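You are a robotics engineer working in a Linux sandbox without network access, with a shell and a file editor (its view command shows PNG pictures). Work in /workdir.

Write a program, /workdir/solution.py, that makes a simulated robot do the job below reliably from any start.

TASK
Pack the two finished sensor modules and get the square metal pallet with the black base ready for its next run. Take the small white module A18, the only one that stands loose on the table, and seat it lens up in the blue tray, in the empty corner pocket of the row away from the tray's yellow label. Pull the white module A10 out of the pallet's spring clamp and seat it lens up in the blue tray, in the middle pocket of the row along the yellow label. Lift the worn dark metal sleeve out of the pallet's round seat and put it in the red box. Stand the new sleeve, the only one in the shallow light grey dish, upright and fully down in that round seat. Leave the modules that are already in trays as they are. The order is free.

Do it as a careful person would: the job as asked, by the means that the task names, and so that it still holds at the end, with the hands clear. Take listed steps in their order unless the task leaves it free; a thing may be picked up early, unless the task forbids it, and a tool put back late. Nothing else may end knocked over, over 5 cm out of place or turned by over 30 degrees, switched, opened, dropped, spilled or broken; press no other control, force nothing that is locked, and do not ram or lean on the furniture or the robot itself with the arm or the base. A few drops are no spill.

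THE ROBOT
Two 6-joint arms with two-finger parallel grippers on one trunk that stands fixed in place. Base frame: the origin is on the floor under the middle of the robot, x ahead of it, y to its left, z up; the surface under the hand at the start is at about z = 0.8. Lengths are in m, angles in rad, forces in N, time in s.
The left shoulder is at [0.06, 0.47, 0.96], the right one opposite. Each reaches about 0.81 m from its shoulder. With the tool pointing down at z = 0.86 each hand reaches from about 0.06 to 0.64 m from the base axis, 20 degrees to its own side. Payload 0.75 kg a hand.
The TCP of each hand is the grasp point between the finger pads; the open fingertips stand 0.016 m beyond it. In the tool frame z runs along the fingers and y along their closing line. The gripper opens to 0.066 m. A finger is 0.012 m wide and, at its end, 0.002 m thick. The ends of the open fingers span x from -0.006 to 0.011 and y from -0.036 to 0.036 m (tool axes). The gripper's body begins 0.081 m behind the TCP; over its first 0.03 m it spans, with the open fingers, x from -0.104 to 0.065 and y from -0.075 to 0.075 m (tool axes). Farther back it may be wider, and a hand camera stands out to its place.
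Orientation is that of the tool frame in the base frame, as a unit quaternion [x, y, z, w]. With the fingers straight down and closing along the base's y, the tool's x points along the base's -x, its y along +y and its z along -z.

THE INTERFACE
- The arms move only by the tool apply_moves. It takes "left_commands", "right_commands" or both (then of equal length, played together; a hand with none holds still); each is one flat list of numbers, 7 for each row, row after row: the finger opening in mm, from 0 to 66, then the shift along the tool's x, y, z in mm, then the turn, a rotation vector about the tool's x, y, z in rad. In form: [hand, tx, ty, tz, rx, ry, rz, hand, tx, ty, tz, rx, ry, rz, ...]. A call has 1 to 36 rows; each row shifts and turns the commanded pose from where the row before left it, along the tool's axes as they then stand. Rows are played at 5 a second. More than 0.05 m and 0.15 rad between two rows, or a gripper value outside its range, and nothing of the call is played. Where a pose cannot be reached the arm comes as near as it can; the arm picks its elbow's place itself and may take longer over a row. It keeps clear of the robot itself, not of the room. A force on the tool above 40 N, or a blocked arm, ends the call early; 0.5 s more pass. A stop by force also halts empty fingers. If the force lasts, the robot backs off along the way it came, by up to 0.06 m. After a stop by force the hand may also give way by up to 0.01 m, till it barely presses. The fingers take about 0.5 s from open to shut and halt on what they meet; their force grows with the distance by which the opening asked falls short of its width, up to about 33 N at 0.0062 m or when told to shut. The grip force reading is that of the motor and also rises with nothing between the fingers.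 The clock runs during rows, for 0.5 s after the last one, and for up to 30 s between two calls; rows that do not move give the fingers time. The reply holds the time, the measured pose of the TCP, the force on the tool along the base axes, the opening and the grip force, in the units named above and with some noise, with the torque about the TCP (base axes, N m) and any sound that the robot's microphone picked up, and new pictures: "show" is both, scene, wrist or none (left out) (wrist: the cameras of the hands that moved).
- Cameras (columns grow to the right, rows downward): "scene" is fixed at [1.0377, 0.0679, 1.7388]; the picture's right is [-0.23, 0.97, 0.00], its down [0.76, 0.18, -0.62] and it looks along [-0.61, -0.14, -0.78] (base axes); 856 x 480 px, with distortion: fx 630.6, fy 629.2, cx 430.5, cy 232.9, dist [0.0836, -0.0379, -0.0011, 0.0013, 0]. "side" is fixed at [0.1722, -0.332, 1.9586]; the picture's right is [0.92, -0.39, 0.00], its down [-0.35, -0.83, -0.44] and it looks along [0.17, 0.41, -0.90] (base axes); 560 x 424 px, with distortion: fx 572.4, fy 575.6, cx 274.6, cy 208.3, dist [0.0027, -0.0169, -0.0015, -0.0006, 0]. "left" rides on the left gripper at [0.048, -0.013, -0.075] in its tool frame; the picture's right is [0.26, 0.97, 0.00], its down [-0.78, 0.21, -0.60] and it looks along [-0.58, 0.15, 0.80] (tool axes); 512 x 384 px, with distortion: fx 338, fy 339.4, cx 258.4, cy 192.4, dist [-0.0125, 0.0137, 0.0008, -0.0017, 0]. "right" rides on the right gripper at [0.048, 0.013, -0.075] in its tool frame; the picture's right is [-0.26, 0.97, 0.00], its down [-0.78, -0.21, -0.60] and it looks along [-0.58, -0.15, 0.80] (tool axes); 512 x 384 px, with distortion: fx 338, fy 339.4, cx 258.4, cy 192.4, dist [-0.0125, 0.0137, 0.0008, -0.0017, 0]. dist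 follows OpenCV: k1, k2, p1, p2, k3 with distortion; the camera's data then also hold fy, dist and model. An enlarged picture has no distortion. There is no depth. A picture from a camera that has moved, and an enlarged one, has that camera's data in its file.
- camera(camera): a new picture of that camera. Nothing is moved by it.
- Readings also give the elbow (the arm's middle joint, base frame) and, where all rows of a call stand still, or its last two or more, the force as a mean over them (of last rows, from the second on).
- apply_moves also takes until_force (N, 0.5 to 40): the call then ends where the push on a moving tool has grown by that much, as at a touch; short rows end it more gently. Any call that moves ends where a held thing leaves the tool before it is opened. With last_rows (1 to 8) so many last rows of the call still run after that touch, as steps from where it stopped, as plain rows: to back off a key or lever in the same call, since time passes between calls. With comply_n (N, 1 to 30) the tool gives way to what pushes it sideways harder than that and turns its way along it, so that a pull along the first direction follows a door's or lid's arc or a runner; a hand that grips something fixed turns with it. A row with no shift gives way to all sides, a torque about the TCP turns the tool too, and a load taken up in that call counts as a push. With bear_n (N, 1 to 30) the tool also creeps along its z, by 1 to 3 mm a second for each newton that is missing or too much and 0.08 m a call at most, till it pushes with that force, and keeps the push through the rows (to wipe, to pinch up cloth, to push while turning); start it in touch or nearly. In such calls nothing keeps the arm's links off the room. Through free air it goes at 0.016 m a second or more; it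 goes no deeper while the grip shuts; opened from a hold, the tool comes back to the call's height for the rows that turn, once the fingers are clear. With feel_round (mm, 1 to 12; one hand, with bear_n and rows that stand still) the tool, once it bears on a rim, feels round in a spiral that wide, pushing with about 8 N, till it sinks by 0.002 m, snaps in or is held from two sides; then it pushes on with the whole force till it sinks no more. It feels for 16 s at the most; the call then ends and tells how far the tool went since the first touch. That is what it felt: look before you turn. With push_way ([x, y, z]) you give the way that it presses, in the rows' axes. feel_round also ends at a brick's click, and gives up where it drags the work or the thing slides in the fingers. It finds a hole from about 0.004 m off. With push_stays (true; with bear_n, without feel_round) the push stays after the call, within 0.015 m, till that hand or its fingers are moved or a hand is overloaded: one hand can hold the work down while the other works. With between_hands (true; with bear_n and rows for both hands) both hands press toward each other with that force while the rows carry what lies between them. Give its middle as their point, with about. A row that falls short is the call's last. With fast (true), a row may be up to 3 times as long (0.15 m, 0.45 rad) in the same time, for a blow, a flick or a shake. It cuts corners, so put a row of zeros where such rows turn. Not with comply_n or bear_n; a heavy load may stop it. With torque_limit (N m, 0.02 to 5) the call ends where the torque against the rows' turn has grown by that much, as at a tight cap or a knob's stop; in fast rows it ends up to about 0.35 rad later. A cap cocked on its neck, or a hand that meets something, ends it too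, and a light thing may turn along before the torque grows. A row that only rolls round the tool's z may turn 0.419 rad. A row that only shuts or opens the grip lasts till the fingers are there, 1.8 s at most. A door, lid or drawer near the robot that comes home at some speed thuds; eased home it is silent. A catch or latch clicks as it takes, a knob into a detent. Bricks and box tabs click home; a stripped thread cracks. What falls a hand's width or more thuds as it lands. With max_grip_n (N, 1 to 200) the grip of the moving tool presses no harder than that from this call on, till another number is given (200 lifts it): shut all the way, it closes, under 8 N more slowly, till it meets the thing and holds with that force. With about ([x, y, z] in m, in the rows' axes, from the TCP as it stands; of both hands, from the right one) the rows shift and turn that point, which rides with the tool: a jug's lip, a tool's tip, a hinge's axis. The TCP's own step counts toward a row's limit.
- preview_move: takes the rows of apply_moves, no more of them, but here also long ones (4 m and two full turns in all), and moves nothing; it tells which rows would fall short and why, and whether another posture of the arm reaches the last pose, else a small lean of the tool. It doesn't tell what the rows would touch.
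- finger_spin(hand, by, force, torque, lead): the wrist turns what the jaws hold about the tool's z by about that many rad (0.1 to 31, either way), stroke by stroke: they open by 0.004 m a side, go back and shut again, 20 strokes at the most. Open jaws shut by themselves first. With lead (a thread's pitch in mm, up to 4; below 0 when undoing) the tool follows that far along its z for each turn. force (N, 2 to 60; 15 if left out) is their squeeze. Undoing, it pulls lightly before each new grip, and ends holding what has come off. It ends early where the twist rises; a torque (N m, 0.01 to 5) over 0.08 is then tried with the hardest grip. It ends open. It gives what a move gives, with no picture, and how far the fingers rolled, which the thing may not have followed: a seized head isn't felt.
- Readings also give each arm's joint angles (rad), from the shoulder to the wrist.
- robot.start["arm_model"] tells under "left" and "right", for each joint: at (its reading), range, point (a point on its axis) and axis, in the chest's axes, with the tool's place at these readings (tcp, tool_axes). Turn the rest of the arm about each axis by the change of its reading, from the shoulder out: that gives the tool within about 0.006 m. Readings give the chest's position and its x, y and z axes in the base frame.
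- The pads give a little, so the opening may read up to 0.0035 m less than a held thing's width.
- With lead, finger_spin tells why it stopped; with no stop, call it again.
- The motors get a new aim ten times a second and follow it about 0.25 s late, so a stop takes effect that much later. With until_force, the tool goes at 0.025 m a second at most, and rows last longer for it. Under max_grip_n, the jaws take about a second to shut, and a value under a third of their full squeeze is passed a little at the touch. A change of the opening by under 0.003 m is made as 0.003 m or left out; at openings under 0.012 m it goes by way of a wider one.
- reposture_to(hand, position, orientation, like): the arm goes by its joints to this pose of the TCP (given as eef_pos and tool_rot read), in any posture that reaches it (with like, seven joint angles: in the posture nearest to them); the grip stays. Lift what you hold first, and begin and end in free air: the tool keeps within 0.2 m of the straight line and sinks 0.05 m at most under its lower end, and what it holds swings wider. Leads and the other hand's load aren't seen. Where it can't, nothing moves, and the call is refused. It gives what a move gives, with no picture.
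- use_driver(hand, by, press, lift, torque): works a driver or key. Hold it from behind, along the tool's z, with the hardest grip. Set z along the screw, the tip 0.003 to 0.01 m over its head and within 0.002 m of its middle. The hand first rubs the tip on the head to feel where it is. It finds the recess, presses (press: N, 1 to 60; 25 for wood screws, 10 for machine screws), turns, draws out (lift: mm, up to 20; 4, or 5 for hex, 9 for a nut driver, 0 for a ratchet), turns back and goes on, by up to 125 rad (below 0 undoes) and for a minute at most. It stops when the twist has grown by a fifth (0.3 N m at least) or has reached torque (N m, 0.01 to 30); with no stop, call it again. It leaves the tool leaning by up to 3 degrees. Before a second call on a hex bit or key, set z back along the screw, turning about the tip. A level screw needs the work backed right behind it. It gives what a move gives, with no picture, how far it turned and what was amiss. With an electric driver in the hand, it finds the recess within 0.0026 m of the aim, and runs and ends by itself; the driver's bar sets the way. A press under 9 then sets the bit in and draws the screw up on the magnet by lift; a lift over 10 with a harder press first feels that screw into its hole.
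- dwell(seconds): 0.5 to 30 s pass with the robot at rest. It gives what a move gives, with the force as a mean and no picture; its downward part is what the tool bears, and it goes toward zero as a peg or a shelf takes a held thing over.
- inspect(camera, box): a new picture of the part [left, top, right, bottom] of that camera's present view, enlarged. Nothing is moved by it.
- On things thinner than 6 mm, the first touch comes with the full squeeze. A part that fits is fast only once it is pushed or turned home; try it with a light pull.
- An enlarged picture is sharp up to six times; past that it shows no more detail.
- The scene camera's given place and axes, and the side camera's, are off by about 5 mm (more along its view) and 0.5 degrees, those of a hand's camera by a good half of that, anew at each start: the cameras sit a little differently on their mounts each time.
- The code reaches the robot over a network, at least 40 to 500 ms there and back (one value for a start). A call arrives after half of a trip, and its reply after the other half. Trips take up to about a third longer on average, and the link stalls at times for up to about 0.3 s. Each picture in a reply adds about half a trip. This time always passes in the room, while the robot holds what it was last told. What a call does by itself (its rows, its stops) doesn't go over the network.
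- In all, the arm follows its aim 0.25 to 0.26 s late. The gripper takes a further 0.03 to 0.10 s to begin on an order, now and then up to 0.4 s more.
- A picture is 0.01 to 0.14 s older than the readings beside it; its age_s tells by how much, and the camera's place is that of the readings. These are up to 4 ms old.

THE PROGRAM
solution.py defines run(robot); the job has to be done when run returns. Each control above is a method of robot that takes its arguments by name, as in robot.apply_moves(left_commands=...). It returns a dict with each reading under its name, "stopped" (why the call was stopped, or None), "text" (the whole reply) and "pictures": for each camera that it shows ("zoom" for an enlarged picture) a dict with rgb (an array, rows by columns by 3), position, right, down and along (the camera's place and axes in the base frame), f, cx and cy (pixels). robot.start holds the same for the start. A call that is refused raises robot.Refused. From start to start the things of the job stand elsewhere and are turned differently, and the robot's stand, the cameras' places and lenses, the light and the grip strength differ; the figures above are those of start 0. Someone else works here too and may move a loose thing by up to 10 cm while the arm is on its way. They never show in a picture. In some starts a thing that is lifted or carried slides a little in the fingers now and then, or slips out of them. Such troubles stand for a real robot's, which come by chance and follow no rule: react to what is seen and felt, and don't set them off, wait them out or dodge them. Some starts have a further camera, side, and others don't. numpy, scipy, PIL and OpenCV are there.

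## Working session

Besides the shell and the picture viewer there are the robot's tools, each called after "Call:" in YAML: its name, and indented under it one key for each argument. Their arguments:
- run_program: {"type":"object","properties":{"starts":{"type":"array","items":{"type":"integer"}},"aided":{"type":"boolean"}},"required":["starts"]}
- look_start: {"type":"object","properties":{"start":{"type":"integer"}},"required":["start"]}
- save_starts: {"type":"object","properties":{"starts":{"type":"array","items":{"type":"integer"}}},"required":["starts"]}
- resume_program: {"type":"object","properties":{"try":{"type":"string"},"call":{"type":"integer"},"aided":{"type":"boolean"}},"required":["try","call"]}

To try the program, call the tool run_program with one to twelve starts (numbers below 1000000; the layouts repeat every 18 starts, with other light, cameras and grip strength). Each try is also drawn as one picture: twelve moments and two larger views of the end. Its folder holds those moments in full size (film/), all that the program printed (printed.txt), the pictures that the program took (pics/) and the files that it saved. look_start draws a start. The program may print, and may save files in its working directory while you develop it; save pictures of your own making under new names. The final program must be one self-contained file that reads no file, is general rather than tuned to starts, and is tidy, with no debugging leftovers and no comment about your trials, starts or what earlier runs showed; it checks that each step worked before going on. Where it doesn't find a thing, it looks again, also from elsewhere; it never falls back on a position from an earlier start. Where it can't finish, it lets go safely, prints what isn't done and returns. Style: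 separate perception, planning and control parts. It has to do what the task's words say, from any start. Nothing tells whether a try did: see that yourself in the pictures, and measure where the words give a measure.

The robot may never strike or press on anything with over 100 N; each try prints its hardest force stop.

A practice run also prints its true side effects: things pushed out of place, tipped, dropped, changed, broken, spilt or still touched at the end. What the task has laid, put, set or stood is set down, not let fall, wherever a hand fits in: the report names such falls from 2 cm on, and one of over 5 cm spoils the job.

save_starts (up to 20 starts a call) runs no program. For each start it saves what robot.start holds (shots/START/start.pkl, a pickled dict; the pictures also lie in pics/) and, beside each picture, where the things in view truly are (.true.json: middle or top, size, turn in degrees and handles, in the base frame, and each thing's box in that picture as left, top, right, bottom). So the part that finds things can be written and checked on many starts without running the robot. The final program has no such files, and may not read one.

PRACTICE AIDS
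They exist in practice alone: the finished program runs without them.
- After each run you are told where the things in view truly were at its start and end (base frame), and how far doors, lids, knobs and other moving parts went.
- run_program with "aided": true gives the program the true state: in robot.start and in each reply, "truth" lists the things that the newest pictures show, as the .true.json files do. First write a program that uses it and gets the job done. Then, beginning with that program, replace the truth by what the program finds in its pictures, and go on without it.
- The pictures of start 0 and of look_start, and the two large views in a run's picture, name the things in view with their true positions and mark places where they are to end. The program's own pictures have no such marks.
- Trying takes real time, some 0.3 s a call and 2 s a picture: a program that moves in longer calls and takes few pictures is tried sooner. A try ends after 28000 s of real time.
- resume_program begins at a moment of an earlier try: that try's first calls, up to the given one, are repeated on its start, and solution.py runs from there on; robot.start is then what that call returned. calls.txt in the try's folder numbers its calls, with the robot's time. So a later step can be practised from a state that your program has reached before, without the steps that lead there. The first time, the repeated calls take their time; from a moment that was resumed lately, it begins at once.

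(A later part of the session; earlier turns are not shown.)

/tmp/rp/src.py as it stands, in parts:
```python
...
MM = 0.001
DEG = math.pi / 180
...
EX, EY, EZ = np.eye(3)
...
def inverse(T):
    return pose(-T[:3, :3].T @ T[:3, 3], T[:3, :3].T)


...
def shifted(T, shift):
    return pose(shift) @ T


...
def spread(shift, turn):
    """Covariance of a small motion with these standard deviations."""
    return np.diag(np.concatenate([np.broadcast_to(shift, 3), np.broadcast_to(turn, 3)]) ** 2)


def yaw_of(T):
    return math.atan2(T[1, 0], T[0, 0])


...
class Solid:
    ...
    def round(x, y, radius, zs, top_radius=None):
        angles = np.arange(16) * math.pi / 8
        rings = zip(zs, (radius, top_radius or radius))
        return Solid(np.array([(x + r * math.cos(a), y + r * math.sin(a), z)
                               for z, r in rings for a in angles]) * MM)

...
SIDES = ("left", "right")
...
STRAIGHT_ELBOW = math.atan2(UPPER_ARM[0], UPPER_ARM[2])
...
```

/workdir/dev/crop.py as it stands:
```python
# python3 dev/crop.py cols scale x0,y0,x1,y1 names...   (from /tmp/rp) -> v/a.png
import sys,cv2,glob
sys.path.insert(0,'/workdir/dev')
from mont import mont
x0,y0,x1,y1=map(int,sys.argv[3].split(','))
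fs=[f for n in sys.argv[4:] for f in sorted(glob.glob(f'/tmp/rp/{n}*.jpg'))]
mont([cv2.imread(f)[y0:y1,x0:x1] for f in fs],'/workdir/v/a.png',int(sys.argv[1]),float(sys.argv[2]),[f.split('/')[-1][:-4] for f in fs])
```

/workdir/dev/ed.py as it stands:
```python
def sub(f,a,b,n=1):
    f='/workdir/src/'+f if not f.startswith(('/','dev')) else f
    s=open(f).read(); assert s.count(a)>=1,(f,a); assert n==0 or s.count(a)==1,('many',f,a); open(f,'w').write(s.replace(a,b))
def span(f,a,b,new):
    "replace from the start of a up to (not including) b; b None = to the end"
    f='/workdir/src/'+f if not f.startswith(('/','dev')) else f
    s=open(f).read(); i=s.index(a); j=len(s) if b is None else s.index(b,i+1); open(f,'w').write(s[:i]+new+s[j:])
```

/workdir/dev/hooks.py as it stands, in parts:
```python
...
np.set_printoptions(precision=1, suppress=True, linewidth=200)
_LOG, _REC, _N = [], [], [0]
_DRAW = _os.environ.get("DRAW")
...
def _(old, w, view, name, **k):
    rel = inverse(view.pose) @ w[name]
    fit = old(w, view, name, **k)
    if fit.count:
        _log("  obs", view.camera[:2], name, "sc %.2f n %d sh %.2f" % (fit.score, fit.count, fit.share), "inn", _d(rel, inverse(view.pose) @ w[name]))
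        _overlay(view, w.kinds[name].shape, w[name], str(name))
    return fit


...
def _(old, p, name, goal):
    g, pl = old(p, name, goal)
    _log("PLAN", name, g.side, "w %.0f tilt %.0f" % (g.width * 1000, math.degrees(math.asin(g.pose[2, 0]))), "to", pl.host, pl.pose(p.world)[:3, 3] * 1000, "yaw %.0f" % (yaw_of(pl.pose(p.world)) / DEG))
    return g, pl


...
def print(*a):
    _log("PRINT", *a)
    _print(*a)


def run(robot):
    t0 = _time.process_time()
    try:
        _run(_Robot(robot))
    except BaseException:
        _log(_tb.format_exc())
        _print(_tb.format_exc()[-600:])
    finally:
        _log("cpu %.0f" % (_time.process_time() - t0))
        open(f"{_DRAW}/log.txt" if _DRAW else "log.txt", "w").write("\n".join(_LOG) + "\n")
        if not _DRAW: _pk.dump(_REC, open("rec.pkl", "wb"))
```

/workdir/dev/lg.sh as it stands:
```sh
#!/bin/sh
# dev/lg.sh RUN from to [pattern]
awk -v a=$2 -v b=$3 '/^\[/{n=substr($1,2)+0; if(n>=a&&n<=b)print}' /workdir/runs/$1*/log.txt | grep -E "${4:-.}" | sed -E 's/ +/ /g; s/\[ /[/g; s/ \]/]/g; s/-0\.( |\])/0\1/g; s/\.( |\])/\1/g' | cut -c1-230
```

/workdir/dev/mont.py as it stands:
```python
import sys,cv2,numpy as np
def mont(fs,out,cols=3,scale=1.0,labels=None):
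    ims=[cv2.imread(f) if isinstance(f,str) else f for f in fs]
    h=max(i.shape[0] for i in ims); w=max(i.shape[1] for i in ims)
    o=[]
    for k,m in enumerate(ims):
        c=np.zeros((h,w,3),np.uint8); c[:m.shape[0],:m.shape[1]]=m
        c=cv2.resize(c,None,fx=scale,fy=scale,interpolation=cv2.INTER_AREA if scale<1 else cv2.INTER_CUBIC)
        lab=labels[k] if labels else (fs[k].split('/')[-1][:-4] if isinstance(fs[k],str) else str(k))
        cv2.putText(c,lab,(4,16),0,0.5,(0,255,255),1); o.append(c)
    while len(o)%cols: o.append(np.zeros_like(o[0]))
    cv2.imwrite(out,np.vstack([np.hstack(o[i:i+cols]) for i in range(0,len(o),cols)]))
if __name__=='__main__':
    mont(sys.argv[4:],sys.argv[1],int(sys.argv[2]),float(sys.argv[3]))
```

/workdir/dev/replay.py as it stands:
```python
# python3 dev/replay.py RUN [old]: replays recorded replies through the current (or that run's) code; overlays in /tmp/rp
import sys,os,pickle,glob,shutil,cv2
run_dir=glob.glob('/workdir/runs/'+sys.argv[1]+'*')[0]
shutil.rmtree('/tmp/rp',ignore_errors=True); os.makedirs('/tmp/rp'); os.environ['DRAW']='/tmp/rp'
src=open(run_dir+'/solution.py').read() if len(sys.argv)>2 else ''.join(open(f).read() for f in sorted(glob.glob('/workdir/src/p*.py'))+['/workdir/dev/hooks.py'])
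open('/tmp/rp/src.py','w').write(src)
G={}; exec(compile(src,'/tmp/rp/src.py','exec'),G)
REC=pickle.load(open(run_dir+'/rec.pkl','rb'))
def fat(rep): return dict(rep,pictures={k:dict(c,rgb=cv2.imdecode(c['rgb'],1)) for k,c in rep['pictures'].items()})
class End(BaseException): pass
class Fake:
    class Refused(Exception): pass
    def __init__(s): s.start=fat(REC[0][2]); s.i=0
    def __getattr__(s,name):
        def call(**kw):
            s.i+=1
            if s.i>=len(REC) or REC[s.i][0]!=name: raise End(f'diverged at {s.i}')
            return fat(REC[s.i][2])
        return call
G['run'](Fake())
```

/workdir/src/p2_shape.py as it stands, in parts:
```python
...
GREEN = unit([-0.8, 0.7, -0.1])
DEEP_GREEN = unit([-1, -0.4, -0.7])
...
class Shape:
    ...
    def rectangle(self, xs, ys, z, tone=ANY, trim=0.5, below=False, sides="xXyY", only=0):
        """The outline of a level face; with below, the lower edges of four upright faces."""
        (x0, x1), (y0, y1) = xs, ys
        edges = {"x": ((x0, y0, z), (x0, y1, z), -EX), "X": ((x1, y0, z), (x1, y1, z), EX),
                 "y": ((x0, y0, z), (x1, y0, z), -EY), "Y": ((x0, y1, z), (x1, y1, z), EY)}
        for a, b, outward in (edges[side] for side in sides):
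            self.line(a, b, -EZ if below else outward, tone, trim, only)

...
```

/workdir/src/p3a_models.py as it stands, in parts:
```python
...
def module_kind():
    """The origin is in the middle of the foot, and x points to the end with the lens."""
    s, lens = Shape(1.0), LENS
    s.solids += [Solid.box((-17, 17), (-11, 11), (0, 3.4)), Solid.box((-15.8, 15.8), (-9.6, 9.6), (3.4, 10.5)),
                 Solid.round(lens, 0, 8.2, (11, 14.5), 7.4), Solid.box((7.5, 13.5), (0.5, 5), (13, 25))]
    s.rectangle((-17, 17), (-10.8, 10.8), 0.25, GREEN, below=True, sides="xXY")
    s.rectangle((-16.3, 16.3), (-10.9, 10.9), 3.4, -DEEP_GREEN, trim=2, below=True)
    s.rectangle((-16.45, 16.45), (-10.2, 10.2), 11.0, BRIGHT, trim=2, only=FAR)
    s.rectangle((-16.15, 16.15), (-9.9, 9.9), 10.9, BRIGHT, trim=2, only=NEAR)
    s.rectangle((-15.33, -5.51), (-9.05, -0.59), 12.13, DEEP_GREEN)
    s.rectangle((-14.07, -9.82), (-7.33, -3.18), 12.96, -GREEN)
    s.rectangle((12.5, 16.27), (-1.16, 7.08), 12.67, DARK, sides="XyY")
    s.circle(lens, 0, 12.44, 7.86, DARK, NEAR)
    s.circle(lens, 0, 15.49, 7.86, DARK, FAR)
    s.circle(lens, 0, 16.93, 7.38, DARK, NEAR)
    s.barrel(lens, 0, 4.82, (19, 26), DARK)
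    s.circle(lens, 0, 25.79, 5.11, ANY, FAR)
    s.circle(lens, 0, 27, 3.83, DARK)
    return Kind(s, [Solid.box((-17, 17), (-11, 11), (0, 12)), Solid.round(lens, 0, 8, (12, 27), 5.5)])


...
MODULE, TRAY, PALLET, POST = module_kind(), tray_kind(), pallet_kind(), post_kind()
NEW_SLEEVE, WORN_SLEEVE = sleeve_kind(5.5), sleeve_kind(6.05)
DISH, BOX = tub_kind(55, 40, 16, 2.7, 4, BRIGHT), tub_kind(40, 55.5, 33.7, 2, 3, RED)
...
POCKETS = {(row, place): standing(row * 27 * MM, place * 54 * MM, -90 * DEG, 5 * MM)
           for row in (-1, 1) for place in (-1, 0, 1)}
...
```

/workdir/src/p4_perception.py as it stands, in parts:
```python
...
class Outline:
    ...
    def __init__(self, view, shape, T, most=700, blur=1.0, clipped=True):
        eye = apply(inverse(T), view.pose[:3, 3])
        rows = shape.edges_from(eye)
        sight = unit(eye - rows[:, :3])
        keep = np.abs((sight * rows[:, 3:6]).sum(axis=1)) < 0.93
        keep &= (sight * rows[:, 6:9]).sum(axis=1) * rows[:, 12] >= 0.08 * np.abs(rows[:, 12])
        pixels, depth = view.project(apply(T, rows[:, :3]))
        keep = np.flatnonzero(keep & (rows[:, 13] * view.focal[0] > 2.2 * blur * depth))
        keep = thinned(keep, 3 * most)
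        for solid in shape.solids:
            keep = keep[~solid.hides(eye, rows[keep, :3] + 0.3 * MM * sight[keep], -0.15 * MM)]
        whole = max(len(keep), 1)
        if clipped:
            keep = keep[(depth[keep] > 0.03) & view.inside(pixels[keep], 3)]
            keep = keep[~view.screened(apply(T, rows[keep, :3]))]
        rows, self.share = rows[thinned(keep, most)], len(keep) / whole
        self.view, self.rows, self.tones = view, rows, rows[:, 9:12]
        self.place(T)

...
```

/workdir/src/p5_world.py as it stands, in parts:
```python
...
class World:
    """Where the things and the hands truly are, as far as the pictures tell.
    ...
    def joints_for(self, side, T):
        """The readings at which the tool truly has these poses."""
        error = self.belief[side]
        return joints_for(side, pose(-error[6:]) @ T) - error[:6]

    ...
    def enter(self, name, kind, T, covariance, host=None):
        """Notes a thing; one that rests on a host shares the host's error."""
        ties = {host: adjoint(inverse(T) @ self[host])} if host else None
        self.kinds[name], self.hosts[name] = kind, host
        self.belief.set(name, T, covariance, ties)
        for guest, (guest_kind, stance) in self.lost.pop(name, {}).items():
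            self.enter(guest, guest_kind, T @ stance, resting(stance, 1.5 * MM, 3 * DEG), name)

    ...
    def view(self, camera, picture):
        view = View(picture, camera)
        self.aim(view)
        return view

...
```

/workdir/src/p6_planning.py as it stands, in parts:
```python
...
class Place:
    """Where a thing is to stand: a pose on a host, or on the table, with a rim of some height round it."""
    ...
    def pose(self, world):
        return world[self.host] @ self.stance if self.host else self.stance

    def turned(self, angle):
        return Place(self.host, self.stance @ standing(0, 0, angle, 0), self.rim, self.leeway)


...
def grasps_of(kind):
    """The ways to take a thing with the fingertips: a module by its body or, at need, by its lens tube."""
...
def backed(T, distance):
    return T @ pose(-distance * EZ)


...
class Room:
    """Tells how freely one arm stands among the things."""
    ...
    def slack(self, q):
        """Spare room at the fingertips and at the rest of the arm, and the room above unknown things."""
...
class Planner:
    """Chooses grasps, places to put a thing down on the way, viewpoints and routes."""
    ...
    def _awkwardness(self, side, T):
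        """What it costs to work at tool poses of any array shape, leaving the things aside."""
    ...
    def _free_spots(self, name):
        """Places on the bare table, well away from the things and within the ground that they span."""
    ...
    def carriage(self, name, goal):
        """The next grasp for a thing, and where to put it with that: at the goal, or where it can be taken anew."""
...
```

```bash
cd /workdir; for s in 12 3; do echo == $s; dev/lg.sh 011_start$s/../011_start$s 0 200 "HOLD|PUT|TRUTH|SLID|PRINT|PLAN|STEER|cpu" | cut -c1-110 | awk '/STEER/{printf "%s %s | ", $3,$5" "$6" "$7; next}{print ""; printf "%s\n",$0}' | grep -v '^$'; done
```

```text
== 12
[18] PLAN worn left w 15 tilt 0 to box [391.8 357.4 803.3] yaw 33
1 [-1.3 0.4 -0.6] | 1 [0.2 -1.2 -0.1] | 3 [-0.6 0.4 0.4] | 
[26] HOLD worn n 65 mid [2.1 -0.1 15.4] axis [0.1 0.2 -57.3]
[27] PLAN worn left w 14 tilt 0 to box [393.3 356 803.3] yaw 33
1 [1.6 -0.3 0.7] | 1 [1.1 0.1 0.5] | 
[32] held worn still 0.25 slid 0.63 [0.3 0.4 1.2 0.2 0.6 0] SLID true [-1 0 -2] tilt 0
[33] PUT worn [-0.2 -0.1 -0.4 0.1 0.6 0] true [-1 0 -2] tilt 0 play [0 -10 -8.6 0.4 -2.7 -0.3 1.6 15.7 5.7 0.8
[33] PLAN A10 left w 34 tilt -10 to tray [260.6 -71.4 804.8] yaw -90
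1 [-0.2 -0.6 -0.2] | 1 [-1.2 -1.3 0] | 2 [-0.1 0.5 -1.1] | 
[40] HOLD A10 n 216 mid [1.4 0.1 10.8] axis [-10.2 0.2 -56.4]
[41] PLAN A10 left w 33 tilt -10 to tray [260.6 -71.4 804.8] yaw -90
2 [-0.6 1.3 -1.3] | 4 [-0.3 -0.2 -0.7] | 
[51] PUT A10 [-0.3 0.1 -0.4 1.4 0.1 -0.2] true [-1 0 14] tilt 0 play [-0.3 -14.9 -7.8 0.5 -3.1 0.2 2.5 16.2 5.
[51] PLAN A18 left w 22 tilt -20 to tray [313.9 -125.7 804.5] yaw -91
1 [-0.8 -0.5 -1.5] | 1 [-0.8 -0.8 0.4] | 4 [-1.9 0.4 -1.5] | 
[60] HOLD A18 n 225 mid [-0.7 0.2 11.8] axis [-19.3 -0.2 -53.9]
[61] PLAN A18 left w 21 tilt -20 to tray [314.1 -125.4 804.6] yaw -91
1 [-1 1 -0.6] | 5 [0.7 -0.1 1.2] | 
[72] PUT A18 [0.2 0.7 0.7 0.7 -0.7 0.2] true [0 -1 14] tilt 0 play [0.3 -17.4 -8.9 -0.3 -1.8 -0.4 2 16.3 2.8 2
[72] PLAN new left w 15 tilt 0 to pallet [301.2 140.4 847] yaw -0
2 [-0.3 0.6 -1.6] | 2 [0.3 -0.7 0.4] | 3 [-0.1 -0.1 0] | 
[82] HOLD new n 89 mid [2.7 0 15.6] axis [0.1 0 -57.3]
[83] PLAN new left w 14 tilt 0 to pallet [301.2 140.5 847] yaw -0
1 [-0.7 0 0.6] | 5 [0.1 0.9 0] | 
[93] PUT new [0.4 0.3 0.1 -0.6 0 -0.2] true [0 0 11] tilt 0 play [0.3 -13.7 -4.8 -0.1 -2.6 0.2 1.9 17 5.8 1.7 
[94] cpu 64
== 3
[15] PLAN worn left w 15 tilt 0 to box [313.1 425 803.2] yaw 37
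1 [0.8 -1.3 0.8] | 1 [0 0.5 0.1] | 2 [0.1 -1.2 -0.2] | 
[22] HOLD worn n 49 mid [3.3 0.2 15] axis [0 -0.2 -57.3]
[23] PLAN worn left w 14 tilt 0 to box [314.9 423.6 803.2] yaw 37
2 [1.2 0.1 1.4] | 1 [0.5 0.2 0.9] | 
[30] PUT worn [-0.9 0.2 -1.2 0.3 0 -0.2] true [-2 0 -2] tilt 0 play [0 -12.8 -4.8 0.6 -3.6 1.1 1.9 15.4 6.5 1 
[30] PLAN A10 left w 34 tilt -10 to tray [269.5 -63.6 804.9] yaw -90
1 [0.3 -0.3 0.3] | 1 [0.4 0.3 0.1] | 2 [0.1 -0.1 0.1] | 
[37] HOLD A10 n 209 mid [1.9 0 11.9] axis [-10 -0.1 -56.4]
[38] PLAN A10 left w 33 tilt -10 to tray [269.5 -63.8 804.9] yaw -90
1 [0.1 0.7 -1.8] | 2 [0.5 -0.1 0.4] | 
[45] PUT A10 [0.5 0.2 -0.2 1 0.3 0.2] true [0 -1 14] tilt 0 play [-0.4 -17.6 -4.8 0.8 -2.9 0.6 2.2 15.8 5.7 1.
[45] PLAN A18 left w 22 tilt -40 to tray [322.9 -118 804.4] yaw -90
1 [-1.2 0.4 -0.7] | 1 [-0.9 -0.9 0.4] | 1 [-0.1 -0.1 0.8] | 
[51] HOLD A18 n 180 mid [2.2 0.2 15.3] axis [-36.7 -0.3 -44]
[52] PLAN A18 left w 21 tilt -40 to tray [323 -118.1 804.5] yaw -90
1 [0.4 -1.6 0.6] | 2 [0 0 -0.7] | 
[61] PUT A18 [0.3 0.5 0.5 1.1 -0.8 0.1] true [0 -1 14] tilt 0 play [-0.2 -19.7 -3.6 0.5 -1.8 -1.1 2.1 16.3 5.9
[61] PLAN new left w 15 tilt 0 to pallet [307.6 148.2 846.9] yaw 15
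[64] TRUTH new moved [485 185 815] [490 214 815] tilt 0 yaw -86.0
[64] PRINT new is not where it was
[68] PLAN new left w 15 tilt 0 to pallet [307.9 148.8 846.9] yaw -15
1 [-0.1 0 0.7] | 1 [-0.8 -0.9 0.1] | 1 [0.4 -0.2 -0.2] | 
[74] HOLD new n 88 mid [2.8 0.1 15] axis [0 -0.2 -57.3]
[75] PLAN new left w 14 tilt -0 to pallet [307.9 148.8 847] yaw -0
1 [0.2 -0.1 0.3] | 1 [-0.1 0 0.4] | 
[81] PUT new [0.1 0.1 0.1 -0.1 -0.1 0.1] true [0 0 11] tilt 0 play [1.4 -16 -4 0.6 -3.4 -1.1 0.5 15.8 7.8 3.2 
[82] cpu 47
```

```bash
cd /workdir; dev/lg.sh 011_start0 0 75 "obs.*A1|SURVEY|HOLD|PUT|TRUTH|SLID|PRINT|PLAN|search.*r20" | cut -c1-150;  dev/lg.sh 011_start7 0 200 "SURVEY|HOLD|PUT|TRUTH|SLID|PLAN|STEER" | cut -c1-250 | head -30; python3 dev/replay.py 011_start0 old >/dev/null 2>&1; ls /tmp/rp | grep A1 | head -20 | tr '\n' ' '
```

```text
[11] search scene r20 [('0.47', 565, -43), ('0.09', 570, -39), ('0.03', 569, -44)]
[11] obs sc A18 sc 0.47 n 308 sh 1.00 inn [-0.4 0.2 0 0 0 0]
[14] SURVEY {'pallet': (411, 122, -1), 'tray': (419, -78, 0), 'box': (411, 345, 136), 'dish': (606, 176, 94), 'post': (545, -163, 0), (1, 1): (447, -2
[14] PLAN worn left w 15 tilt 0 to box [410.6 345.2 803.2] yaw 16
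[21] HOLD worn n 47 mid [3 0.2 15] axis [-0.1 -0.1 -57.3]
[22] PLAN worn left w 14 tilt -0 to box [410.7 345.2 803.2] yaw 16
[28] PUT worn [0 0.4 -0.9 -0.3 -0.3 0] true [-2 0 -2] tilt 0 play [0.1 -11 -7 -0.7 -3.2 -0.5 1.3 16.2 3.7 1.4 1.6 1.4 -50 31.7] err [1 0.5 -0.1 -5.5 -
[28] PLAN A10 left w 34 tilt 30 to tray [392.2 -78.1 804.6] yaw -90
[31] obs le A10 sc 0.23 n 274 sh 0.98 inn [0.3 -0.1 -0.3 0 -0.1 0.1]
[32] obs le A10 sc 0.28 n 279 sh 1.00 inn [-0.1 0 -0.2 -0.1 -0.1 -0.1]
[33] obs le A10 sc 0.30 n 217 sh 0.81 inn [-0.1 0.3 -0.6 0.2 0 0.3]
[34] obs le A10 sc 0.09 n 268 sh 1.00 inn [0 0 0 0 0 0]
[34] PRINT A10 is not where it was
[39] search scene r20 [('-0.01', 472, 58), ('-0.06', 509, 33), ('-0.06', 509, 32)]
[40] search scene r20 [('0.00', 458, 188), ('-0.04', 458, 220), ('-0.05', 489, 223)]
[41] search scene r20 [('0.00', 346, 54), ('0.00', 363, 59), ('0.00', 371, 59)]
[43] search side r20 [('0.00', 347, 192), ('0.00', 347, 191), ('0.00', 347, 176)]
[44] search side r20 [('0.00', 346, 161), ('0.00', 347, 161), ('0.00', 347, 138)]
[45] search side r20 [('0.01', 347, 70), ('0.00', 347, 75), ('0.00', 346, 75)]
[46] search side r20 [('0.00', 347, 117), ('0.00', 347, 107), ('0.00', 347, 122)]
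[47] search side r20 [('0.00', 493, 28), ('-0.01', 493, 28), ('-0.03', 497, 23)]
[48] search side r20 [('-0.07', 338, 24), ('-0.08', 327, 59), ('-0.08', 327, 26)]
[50] search left r20 [('-0.03', 295, 189), ('-0.04', 276, 199), ('-0.04', 275, 178)]
[51] search left r20 [('-0.00', 339, 195), ('-0.03', 339, 202), ('-0.05', 324, 220)]
[52] PRINT A10 cannot be found
[52] PRINT Not done: A10
[52] PLAN A18 right w 10 tilt 30 to tray [446.2 -132.1 804.7] yaw 90
[55] obs ri A18 sc 0.44 n 175 sh 0.58 inn [-1.1 0 -2.3 -0.3 0.7 -0.5]
[56] obs ri A18 sc 0.11 n 245 sh 0.94 inn [0 0 0 0 0 0]
[56] PRINT A18 is not where it was
[61] search scene r20 [('0.48', 563, -39), ('0.09', 569, -35), ('0.04', 568, -40)]
[61] obs sc A18 sc 0.47 n 308 sh 1.00 inn [0 0 0 0 0 0]
[61] PLAN A18 right w 10 tilt 30 to tray [446.5 -131.4 804.6] yaw 90
[64] obs ri A18 sc 0.39 n 216 sh 0.71 inn [-0.5 1 -1.4 -0.3 0.5 -0.1]
[65] obs ri A18 sc 0.10 n 255 sh 0.94 inn [0 0 0 0 0 0]
[65] PRINT A18 is not where it was
[70] search scene r20 [('0.48', 563, -39), ('0.09', 569, -35), ('0.04', 568, -40)]
[70] obs sc A18 sc 0.47 n 308 sh 1.00 inn [0 0 0 0 0 0]
[70] PLAN A18 right w 10 tilt 30 to tray [446.7 -131.3 804.6] yaw 90
[73] obs ri A18 sc 0.37 n 214 sh 0.70 inn [-1 -0.5 -3.5 -1 0.4 -0.1]
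[74] obs ri A18 sc 0.09 n 239 sh 0.92 inn [0 0 0 0 0 0]
[74] PRINT A18 is not where it was
[18] SURVEY {'pallet': (485, 129, 0), 'tray': (495, -70, 0), 'box': (380, 405, 142), 'post': (596, -154, 0), (1, 1): (522, -16, -90), 'A18': (603, 32, -109), 'dish': (680, 184, 94), 'new': (680, 184, 0), 'A10': (455, 125, -90), 'w
[18] PLAN worn left w 15 tilt -5 to box [379.6 404.6 803.1] yaw 7
[21] STEER 1 miss [-0.9 0 1.5]
[22] STEER 1 miss [0.6 -1.1 0.7]
[23] STEER 1 miss [-0.1 -0.6 -0.3]
[24] HOLD worn n 48 mid [2.8 0.2 15.4] axis [-5.1 -0.1 -57.1]
[25] PLAN worn left w 14 tilt -5 to box [381.1 404.9 803.1] yaw 22
[28] STEER 2 miss [-1.2 0.5 -0.2]
[29] STEER 1 miss [-0.2 0.8 1.2]
[31] held worn still 0.22 slid 0.57 [-2.1 1 -3.3 6.2 11.1 0] SLID true [-1 0 -2] tilt 0
[32] PUT worn [-0.4 0 -3 4 5.5 0.1] true [-1 0 -2] tilt 0 play [0.3 -11.7 -5.1 -1.2 -4 -1.7 1.6 16 4.8 0.4 2.6 2.2 -40 19.6] err [-0.7 1.6 -0.1 -0.4 -0.7 1.1] [3.8 2.3 5.9]
[32] PLAN A10 left w 10 tilt -30 to tray [468.3 -70.8 804.6] yaw -90
[35] STEER 1 miss [-1.1 0.3 -2.1]
[36] STEER 1 miss [-0.2 -0.6 -1.3]
[38] STEER 2 miss [-1 0.3 -0.8]
[39] HOLD A10 n 221 mid [9.5 2.6 23.8] axis [-28.6 -0.3 -49.6]
[40] PLAN A10 left w 9 tilt -30 to tray [467.5 -70.7 804.5] yaw -90
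[42] STEER 1 miss [-0.4 0.9 -1.2]
[45] STEER 3 miss [0.4 0.3 0.6]
[52] STEER 5 miss [0.3 0.5 0.8]
[56] PUT A10 [0.2 0.6 1.3 1.3 -0.3 2.1] true [1 -1 14] tilt 0 play [0 -17 -7.5 -1.3 -5 -1.1 2.5 19.4 3.9 1.4 1.5 2.7 -43.5 19.8] err [-0.4 -0.1 0.2 -0.4 -1.7 1.1] [-1.6 4.9 0.7]
[57] PLAN new left w 15 tilt -35 to pallet [506 140.7 846.9] yaw -105
[60] STEER 1 miss [-0.8 0.3 -0.7]
[61] STEER 1 miss [-0.3 -0.4 -0.4]
[62] STEER 1 miss [-0.8 -0.1 0.5]
[63] HOLD new n 87 mid [3.8 0.1 18.8] axis [-32.9 0.2 -46.9]
[64] PLAN new left w 14 tilt -35 to pallet [506 140.8 846.9] yaw -0
[66] STEER 1 miss [-1.4 -0.6 0.5]
[71] STEER 5 miss [-0.3 -0.6 0.9]
[74] PUT new [0.4 -0.8 -0.8 -0.6 0.9 0.3] true [-1 -1 11] tilt 0 play [0.5 -17.7 -8.1 -0.1 -2 0.2 3 20.5 3.5 1.1 0.9 2.5 -42.4 20.1] err [-0.3 0.2 -0.1 -0.4 -1.5 1.1] [-2.8 3.3 0.9]
011_A18.jpg 031_A10.jpg 032_A10.jpg 033_A10.jpg 034_A10.jpg 055_A18.jpg 056_A18.jpg 061_A18.jpg 064_A18.jpg 065_A18.jpg 070_A18.jpg 073_A18.jpg 074_A18.jpg 079_A18.jpg 082_A18.jpg 083_A18.jpg 088_A18.jpg 091_A18.jpg 092_A18.jpg 097_A18.jpg 
```

```bash
cd /workdir; python3 dev/crop.py 3 1.0 250,0,750,450 031_A10 033_A10 034_A10 055_A18 056_A18 065_A18; dev/lg.sh 011_start0 29 34 | cut -c1-170;  dev/lg.sh 011_start0 53 56 | cut -c1-170
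```

```text
[29] move l t=84 rows 2 open 46.4 F [2.1 -1 -3.9]
[30] move l t=92 rows 36 open 46.4 F [3.2 -5.4 -3.6]
[31] move l t=93 rows 2 open 46.4 F [2 -1.1 -3.4]
[31] bend 1.61 dq [-784 -43 -125 564 -21 1584] miss [3.2 -1.3 3.3 -1.2 -3.6 5.5] mm [-0.6 -1 0.6]
[31] obs le tray sc 0.42 n 475 sh 0.50 inn [-3.5 -0.2 -8.8 0.6 0.4 -0.5]
[31] obs le pallet sc 0.62 n 480 sh 0.65 inn [-0.4 -0.1 -1 -0.3 0.1 0.1]
[31] obs le A10 sc 0.23 n 274 sh 0.98 inn [0.3 -0.1 -0.3 0 -0.1 0.1]
[32] move l t=97 rows 11 open 46.4 F [0.1 1.8 -0.9]
[32] bend 1.63 dq [43 77 26 26 -106 -15] miss [2.8 -2.9 -0.8 2.3 1.3 1.2] mm [-1.4 -0.8 -1.7]
[32] obs le pallet sc 0.63 n 429 sh 0.58 inn [0.3 0.6 -0.1 0.1 -0.1 0]
[32] obs le A10 sc 0.28 n 279 sh 1.00 inn [-0.1 0 -0.2 -0.1 -0.1 -0.1]
[32] STEER 1 miss [-1.7 -1.4 -1.2]
[33] move l t=100 rows 10 open 46.4 F [1.8 -3.6 2]
[33] bend 1.63 dq [39 65 4 36 -76 -21] miss [0.5 1.8 -0.4 -3.7 1.4 3.5] mm [0.3 -0.4 1]
[33] obs le pallet sc 0.63 n 377 sh 0.55 inn [0 0.4 0.2 0 0 0.1]
[33] obs le A10 sc 0.30 n 217 sh 0.81 inn [-0.1 0.3 -0.6 0.2 0 0.3]
[33] STEER 1 miss [0.2 -0.7 1.5]
[34] move l t=102 rows 8 open 46.4 F [1 -1.1 0.2]
[34] bend 1.63 dq [18 45 -4 23 -36 -22] miss [-1.6 0.1 -0.8 3.5 -1 -0.9] mm [0 0.9 -0.5]
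[34] obs le pallet sc 0.59 n 334 sh 0.51 inn [0.2 0.4 0.4 0 0 0.1]
[34] obs le A10 sc 0.09 n 268 sh 1.00 inn [0 0 0 0 0 0]
[34] PRINT A10 is not where it was
[53] move r t=126 rows 2 open 22.6 F [4.9 -0.1 3.6]
[54] move r t=134 rows 36 open 22.6 F [-10.7 -12.6 -3.2]
[55] move r t=137 rows 13 open 22.6 F [-3 -3.3 0.5]
[55] bend 1.01 dq [427 1109 -674 -355 -877 -1932] miss [2.8 -11.6 5 -2.1 -5.9 7.8] mm [0.9 -1.6 -5.7]
[55] obs ri pallet sc 0.54 n 22 sh 0.03 inn [0 0 0 0 0 0]
[55] obs ri tray sc 0.40 n 302 sh 0.31 inn [3.1 -2.1 4.3 0.2 -0.3 -0.5]
[55] obs ri post sc 0.72 n 78 sh 0.17 inn [0.3 0 2 0 -0.5 0]
[55] obs ri A18 sc 0.44 n 175 sh 0.58 inn [-1.1 0 -2.3 -0.3 0.7 -0.5]
[56] move r t=141 rows 11 open 22.6 F [-10.8 -13.8 -2]
[56] bend 0.81 dq [-48 143 -190 14 24 -48] miss [-2 -13 16.6 4.7 -14.2 -1.6] mm [0.5 0.5 -2.8]
[56] obs ri A18 sc 0.11 n 245 sh 0.94 inn [0 0 0 0 0 0]
[56] PRINT A18 is not where it was
```

View /workdir/v/a.png

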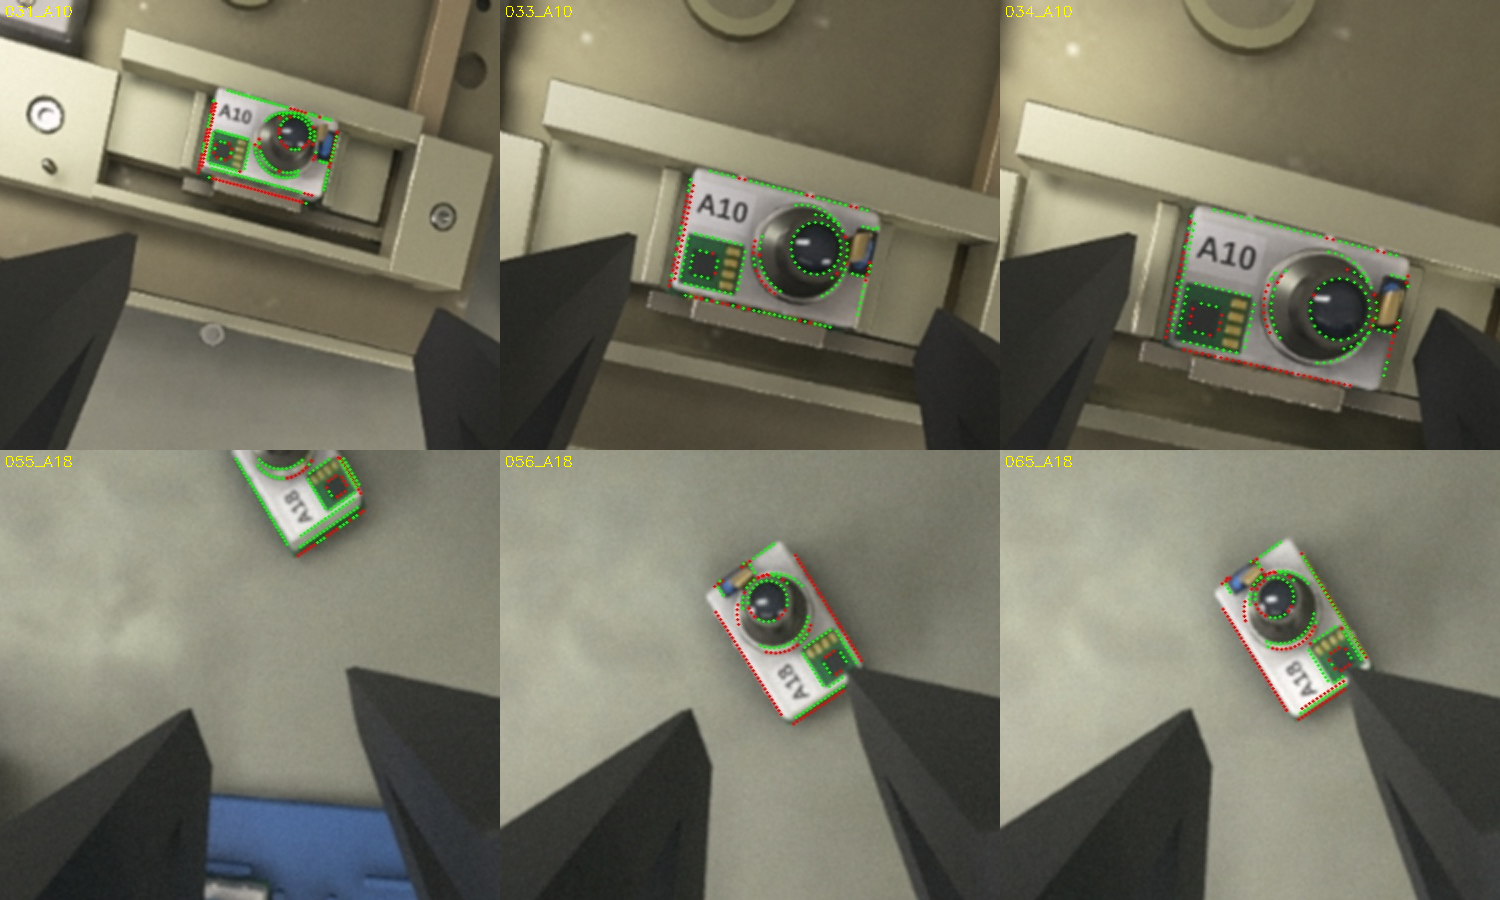

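```bash
cd /workdir; python3 - <<'E'
import sys; sys.path.insert(0,'dev')
from ed import *
sub('p4_perception.py','''        keep = np.flatnonzero(keep & (rows[:, 13] * view.focal[0] > 2.2 * blur * depth))
''','''        widths = rows[:, 13] * np.abs((np.cross(rows[:, 3:6], rows[:, 6:9]) * sight).sum(axis=1))
        keep = np.flatnonzero(keep & (widths * view.focal[0] > 2 * blur * depth))
''')
sub('p3a_models.py','''    s.rectangle((-17, 17), (-10.8, 10.8), 0.25, GREEN, below=True, sides="xXY")
    s.rectangle((-16.3, 16.3), (-10.9, 10.9), 3.4, -DEEP_GREEN, trim=2, below=True)
''','''    s.detail = 2.5
    s.rectangle((-17, 17), (-10.8, 10.8), 0.25, GREEN, below=True, sides="xXY")
    s.rectangle((-16.3, 16.3), (-10.9, 10.9), 3.4, -DEEP_GREEN, trim=2, below=True)
    s.detail = 100
''')
f='dev/hooks.py'
sub(f,'''    fit = old(w, view, name, **k)
''','''    fit = old(w, view, name, **k)
    _OBS.append((_N[0], name, view.camera, view.pose.copy(), inverse(view.pose) @ w[name], fit.score, [s.planes.astype(np.float32) for s in view.screens] if fit.count and not isinstance(name, tuple) else None))
''')
sub(f,'_LOG, _REC, _N = [], [], [0]','_LOG, _REC, _N, _OBS = [], [], [0], []')
sub(f,'''        if not _DRAW: _pk.dump(_REC, open("rec.pkl", "wb"))''','''        if not _DRAW: _pk.dump(_REC, open("rec.pkl", "wb"))
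        _pk.dump(_OBS, open(f"{_DRAW}/obs.pkl" if _DRAW else "obs.pkl", "wb"))''')
sub(f,'''    g, pl = old(p, name, goal)
''','''    _pk.dump((p.world.belief.values, {s: (h.joints, h.opening, h.mount, h.held, h.hold) for s, h in p.world.hands.items()}, list(p.world.kinds), p.world.hosts, p.world.clutter.__dict__), open(f"{_DRAW or '.'}/plan{_N[0]:03d}.pkl", "wb"))
    g, pl = old(p, name, goal)
''')
E
cat dev/pl1.py; python3 dev/replay.py 011_start7 >/dev/null 2>&1; ls /tmp/rp/*.pkl; tail -5 /tmp/rp/log.txt
```

```text
from lib import *
from t2 import knob
import time
def truth_world(i):
    st=pickle.load(open(f'/workdir/shots/{i}/start.pkl','rb')); w=World(st); th=things(i); k=knob(i)
    if np.isnan(k[0]): k=np.array([.64,th['pallet'][1,3]+.24,0])
    th['post']=standing(*(k+[-.04,-.52,0])[:2])
    for n,kind in dict(pallet=PALLET,tray=TRAY,box=BOX,dish=DISH,post=POST,A18=MODULE,A10=MODULE,A17=MODULE,worn=WORN_SLEEVE,new=NEW_SLEEVE).items():
        w.enter(n,kind,th[n],resting(th[n],.01,5*DEG))
    v=w.view('scene',st['pictures']['scene'])
    for n in ('pallet','tray','box','dish','post'): w.observe(v,n)
    w.aim(v); w.clutter.add(v,w.hulls())
    if 'side' in st['pictures']:
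        v2=w.view('side',st['pictures']['side'])
        for n in ('pallet','tray','box','dish','post'): w.observe(v2,n)
        w.aim(v2); w.clutter.add(v2,w.hulls())
    for n in th: w.belief.values[n]=th[n]
    for s in SIDES: w.hands[s].joints=joints_for(s,pose((.26,.38*(1 if s=='left' else -1),1.12),POINTING_DOWN))
    return w,v
def cmap(w,P,v):
    f,_=overhead(v,(.15,.9),(-.7,.7),TABLE,.002); im=f.rgb[:375,:700,::-1].copy(); c=w.clutter
    up=lambda a:cv2.resize(np.float32(a),(700,375),interpolation=0)
    im[...,1]=np.clip(im[...,1]+up(c.bare)*40,0,255); im[...,2]=np.clip(im[...,2]+up(c.heights)*1800,0,255)
    for s in P._free_spots('new'): cv2.circle(im,tuple(((s.pose(w)[:2,3]-(.15,-.7))/.002).astype(int)[::-1].tolist()),3,(255,0,0),-1)
    return im
if __name__=='__main__':
  for i in range(int(sys.argv[1]),18,int(sys.argv[2])):
    w,v=truth_world(i); P=Planner(w); cv2.imwrite(f'/tmp/cl{i}.png',cmap(w,P,v)); out=[]; t0=time.time()
    for name,goal in (('worn',Place('box',BOX_FLOOR)),('A10',Place('tray',POCKETS[-1,0])),('A18',Place('tray',POCKETS[1,-1])),('new',Place('pallet',SEAT))):
        o=name+':'
        for k in range(3):
            try: g,pl=P.carriage(name,goal)
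            except Trouble as e: o+=' FAIL'; break
            T=w[name]@g.pose; U=pl.pose(w)@g.pose; r=Room(w,g.side,g.width+.013,name)
            o+=' %s%.0f t%+.0f s%.0f/%.0f'%(g.side[0],g.width*1000,math.degrees(math.asin(g.pose[2,0])),r.slack(w.joints_for(g.side,T))[1]*1000,r.slack(w.joints_for(g.side,U))[1]*1000)
            w.belief.values[name]=pl.pose(w)
            if pl.host==goal.host and np.allclose(pl.stance[:3,3],goal.stance[:3,3]): break
            o+=' @(%.2f,%.2f)'%tuple(pl.pose(w)[:2,3])+(pl.host or '')
        out.append(o)
    print(i,' | '.join(out),'spots',len(P._free_spots('new')),'%.0fs'%(time.time()-t0),flush=True)
/tmp/rp/obs.pkl
/tmp/rp/plan018.pkl
/tmp/rp/plan025.pkl
/tmp/rp/plan032.pkl
/tmp/rp/plan040.pkl
/tmp/rp/plan056.pkl
/tmp/rp/plan057.pkl
/tmp/rp/plan064.pkl
[74]   obs le new sc 0.60 n 95 sh 0.81 inn [-0.5 -0.4 -0.8 -0.4  1.1 -0. ]
[74] PUT new [ 0.4 -0.8 -0.8 -0.6  0.9  0.3] true [-1 -1 11] tilt 0 play [  0.5 -18.8  -8.2   0.2  -1.3  -0.2   2.9  20.    3.1   1.5   0.8   2.3 -41.8  21.7] err [-0.3  0.3 -0.1 -0.4 -1.6  1.1] [-3.   3.4  1.4]
[75] move l t=242 rows 36 open 22.9 F [ 2.7 -3.4 -0.6]
[75]   bend 1.68 dq [ 400 -867  272 -654  897 1687] miss [-1.3  5.9  1.3 -3.   5.5 -5.7] mm [0.8 0.6 1.7]
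[75] cpu 63
```

```bash
cd /workdir; cat >> dev/lib.py <<'E'
KINDS=dict(pallet=PALLET,tray=TRAY,box=BOX,dish=DISH,post=POST,A18=MODULE,A10=MODULE,worn=WORN_SLEEVE,new=NEW_SLEEVE)
def load_plan(path):
    vals,hands,names,hosts,cl=pickle.load(open(path,'rb'))
    w=World(pickle.load(open('/workdir/shots/0/start.pkl','rb')))
    for n in names: w.enter(n,KINDS.get(n,MODULE),vals[n],spread(MM,DEG))
    w.belief.values.update(vals); w.hosts=hosts; w.clutter.__dict__.update(cl)
    for s,h in w.hands.items(): h.joints,h.opening,h.mount,h.held,h.hold=hands[s]
    return w
E
cp /tmp/rp/plan056.pkl /tmp/plan7.pkl; cat > /tmp/a.py <<'E'
import sys; sys.path.insert(0,'dev')
from lib import *
w=load_plan('/tmp/plan7.pkl'); P=Planner(w)
print(w['A18'][:3,3], w.belief['left'], w.belief['right'])
for side in SIDES:
  rows=[]
  for g in grasps_of(MODULE):
    if g.side!=side: continue
    T=w['A18']@g.pose; a=P._awkwardness(side,T)
    if np.isfinite(a):
        r=Room(w,side,g.width+.013,'A18')
        sl=[r.slack(q)[:2] for q in w.joints_for(side,np.stack([T,backed(T,.02),backed(T,.05),shifted(T,.035*EZ)]))]
        rows.append((float(a),g.width*1000,math.degrees(math.asin(g.pose[2,0])),*(np.min(sl,axis=0)*1000),w.joints_for(side,shifted(T,.035*EZ))[2]-STRAIGHT_ELBOW))
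  print(side); print(np.array(sorted(rows))[:14])
print(len(P._free_spots('A18'))/12)
E
python3 /tmp/a.py
```

```text
[0.602 0.032 0.8  ] [-0.008  0.     0.004 -0.007 -0.031  0.019 -0.001  0.005  0.001] [-0.025 -0.002  0.007  0.074 -0.005  0.037  0.    -0.006  0.003]
left
[[  2.356   9.6    40.      7.681 -13.76    0.703]
 [  2.376   9.6    40.     10.469 -13.768   0.703]
 [  2.386  34.     40.      2.15  -27.472   0.653]
 [  2.388   9.6    35.      8.783  -7.511   0.534]
 [  2.406   9.6    35.     13.238 -13.133   0.535]
 [  2.612  34.     35.      4.94  -15.437   0.485]
 [  2.844   9.6    45.      6.714 -26.862   0.83 ]
 [  2.863   9.6    45.      7.925 -26.87    0.83 ]
 [  2.863  34.     45.     -1.525 -30.681   0.778]
 [  2.889   9.6   -35.     13.181   1.482   0.478]
 [  2.895   9.6   -35.      9.458   1.117   0.478]
 [  2.952   9.6   -40.     10.403  -6.257   0.663]
 [  2.957   9.6   -40.      8.145  -1.266   0.663]
 [  3.037   9.6    45.      8.903 -26.805   0.619]]
right
[[  3.709   9.6    50.     18.164 -36.485   0.622]
 [  3.736   9.6    50.     13.214 -46.032   0.586]
 [  3.88    9.6    45.     18.08  -36.681   0.461]
 [  4.06    9.6    45.     12.016 -59.777   0.417]
 [  5.139   9.6   -45.     17.794 -36.783   0.404]
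 [  5.196   9.6   -50.     17.964 -36.49    0.585]
 [  5.395   9.6   -50.     12.76  -49.27    0.548]]
25.0
```

```bash
cd /workdir; cat > /tmp/a.py <<'E'
import sys; sys.path.insert(0,'dev')
from lib import *
w=load_plan('/tmp/plan7.pkl'); P=Planner(w)
print(w['post'][:3,3],w['tray'][:3,3], yaw_of(w['post'])/DEG)
goal=Place('tray',POCKETS[1,-1])
for side in SIDES:
  rows=[]
  for g in grasps_of(MODULE):
   for t in (0,math.pi):
    if g.side!=side: continue
    T=goal.turned(t).pose(w)@g.pose; a=P._awkwardness(side,T)
    if np.isfinite(a):
        r=Room(w,side,g.width+.013,'A18')
        sl=[r.slack(q)[:2] for q in w.joints_for(side,np.stack([T,backed(T,.02),backed(T,.05),shifted(T,.035*EZ)]))]
        rows.append((np.min(sl,axis=0)[1]*1000,float(a),g.width*1000,math.degrees(math.asin(g.pose[2,0])),yaw_of(T)/DEG,np.min(sl,axis=0)[0]*1000,w.joints_for(side,shifted(T,.035*EZ))[2]-STRAIGHT_ELBOW))
  print(side); print(np.array(sorted(rows)[::-1])[:10])
E
python3 /tmp/a.py
```

```text
[ 0.596 -0.155  0.801] [ 0.495 -0.072  0.8  ] -0.048680853117636196
left
[]
right
[[  19.551    1.472    9.6     30.      50.407   11.808    1.312]
 [  18.658    1.857    9.6     35.      50.426   14.657    1.378]
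 [  18.658    1.849    9.6     35.      50.426   11.77     1.398]
 [  17.464    2.369    9.6     40.      50.447   11.715    1.476]
 [  17.464    2.359    9.6     40.      50.447   14.122    1.457]
 [  17.115    2.988    9.6    -40.    -129.553   12.355    1.456]
 [  17.115    2.966    9.6    -40.    -129.553   14.6      1.437]
 [  16.713    2.355    9.6     40.      70.451   11.946    1.353]
 [  16.19     4.241    9.6    -45.    -129.528   12.016    1.528]
 [  16.186    3.099    9.6     45.      50.472   11.532    1.546]]
```

```bash
cd /workdir; cat > /tmp/a.py <<'E'
import sys; sys.path.insert(0,'dev')
from lib import *
w=load_plan('/tmp/plan7.pkl'); P=Planner(w)
goal=Place('tray',POCKETS[1,-1])
print([tuple(np.round(p.pose(w)[:2,3],2).tolist()) for p in P._free_spots('A18')[::12]])
print({s:h.joints for s,h in w.hands.items()})
try:
    g,p=P.carriage('A18',goal); print(g.side,g.width,p.pose(w)[:3,3])
except Trouble as e: print(e)
E
python3 /tmp/a.py; grep -n "A18" /tmp/rp/log.txt | head -5; grep -n "^\[5[67]\]" /tmp/rp/log.txt | cut -c1-120 | head
```

```text
[(0.34, 0.3), (0.36, 0.26), (0.4, 0.26), (0.43, 0.26), (0.45, 0.3), (0.45, 0.32), (0.48, 0.26), (0.48, 0.32), (0.48, 0.36), (0.52, 0.26), (0.52, 0.32), (0.52, 0.36), (0.55, 0.26), (0.55, 0.3), (0.55, 0.36), (0.6, -0.03), (0.64, -0.03), (0.66, -0.03), (0.66, -0.0), (0.66, 0.03), (0.7, -0.06), (0.7, -0.03), (0.7, -0.0), (0.7, 0.06), (0.54, 0.1)]
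{'left': array([-0.938,  0.835,  0.962,  0.054,  0.846, -0.127]), 'right': array([ 0.418, -0.472,  1.885,  0.011,  1.708, -0.457])}
no way to bring A18 to its place
24:[13]   obs sc A18 sc 0.48 n 272 sh 1.00 inn [-0.2  1.7 -0.1 -0.1 -0.  -0.1]
45:[18] SURVEY {'pallet': (485, 129, 0), 'tray': (495, -71, 0), 'box': (380, 405, 142), 'post': (596, -155, 0), (1, 1): (522, -17, -90), 'A18': (603, 32, -110), 'dish': (680, 184, 94), 'new': (680, 184, 0), 'A10': (455, 125, -90), 'worn': (506, 141, 0)} {(-1, -1): False, (-1, 0): False, (-1, 1): False, (1, -1): False, (1, 0): False, (1, 1): True}
209:[56] PRINT no way to bring A18 to its place
212:[57] PRINT no way to bring A18 to its place
213:[57] PRINT no way to bring A18 to its place
204:[56] move l t=168 rows 12 open 17.6 F [-2.1  1.4 -5.3]
205:[56]   bend 0.77 dq [  -3 -178  197    3  -19   -6] miss [  0.5 -13.9   7.2   2.8  -0.6   2.5] mm [-0.3 -0.8 -6.3]
206:[56]   obs le tray sc 0.55 n 500 sh 0.69 inn [ 0.5 -0.1 -0.   0.1 -0.  -0. ]
207:[56]   obs le A10 sc 0.49 n 303 sh 1.00 inn [-0.  -0.1  0.1  1.   0.1  2.1]
208:[56] PUT A10 [ 0.3  0.7  1.2  1.3 -0.3  2.1] true [ 1 -1 14] tilt 0 play [ -0.  -17.5  -7.7  -1.   -4.9  -1.5   2.7 
209:[56] PRINT no way to bring A18 to its place
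210:[57] move l t=173 rows 12 open 17.6 F [ 13.  -16.3   1.9]
211:[57]   bend 0.90 dq [  -3 -150  130    1   20   -3] miss [-0.9 -3.6 -2.  -0.6  3.5  3. ] mm [ 0.5  0.4 -2.7]
212:[57] PRINT no way to bring A18 to its place
213:[57] PRINT no way to bring A18 to its place
```

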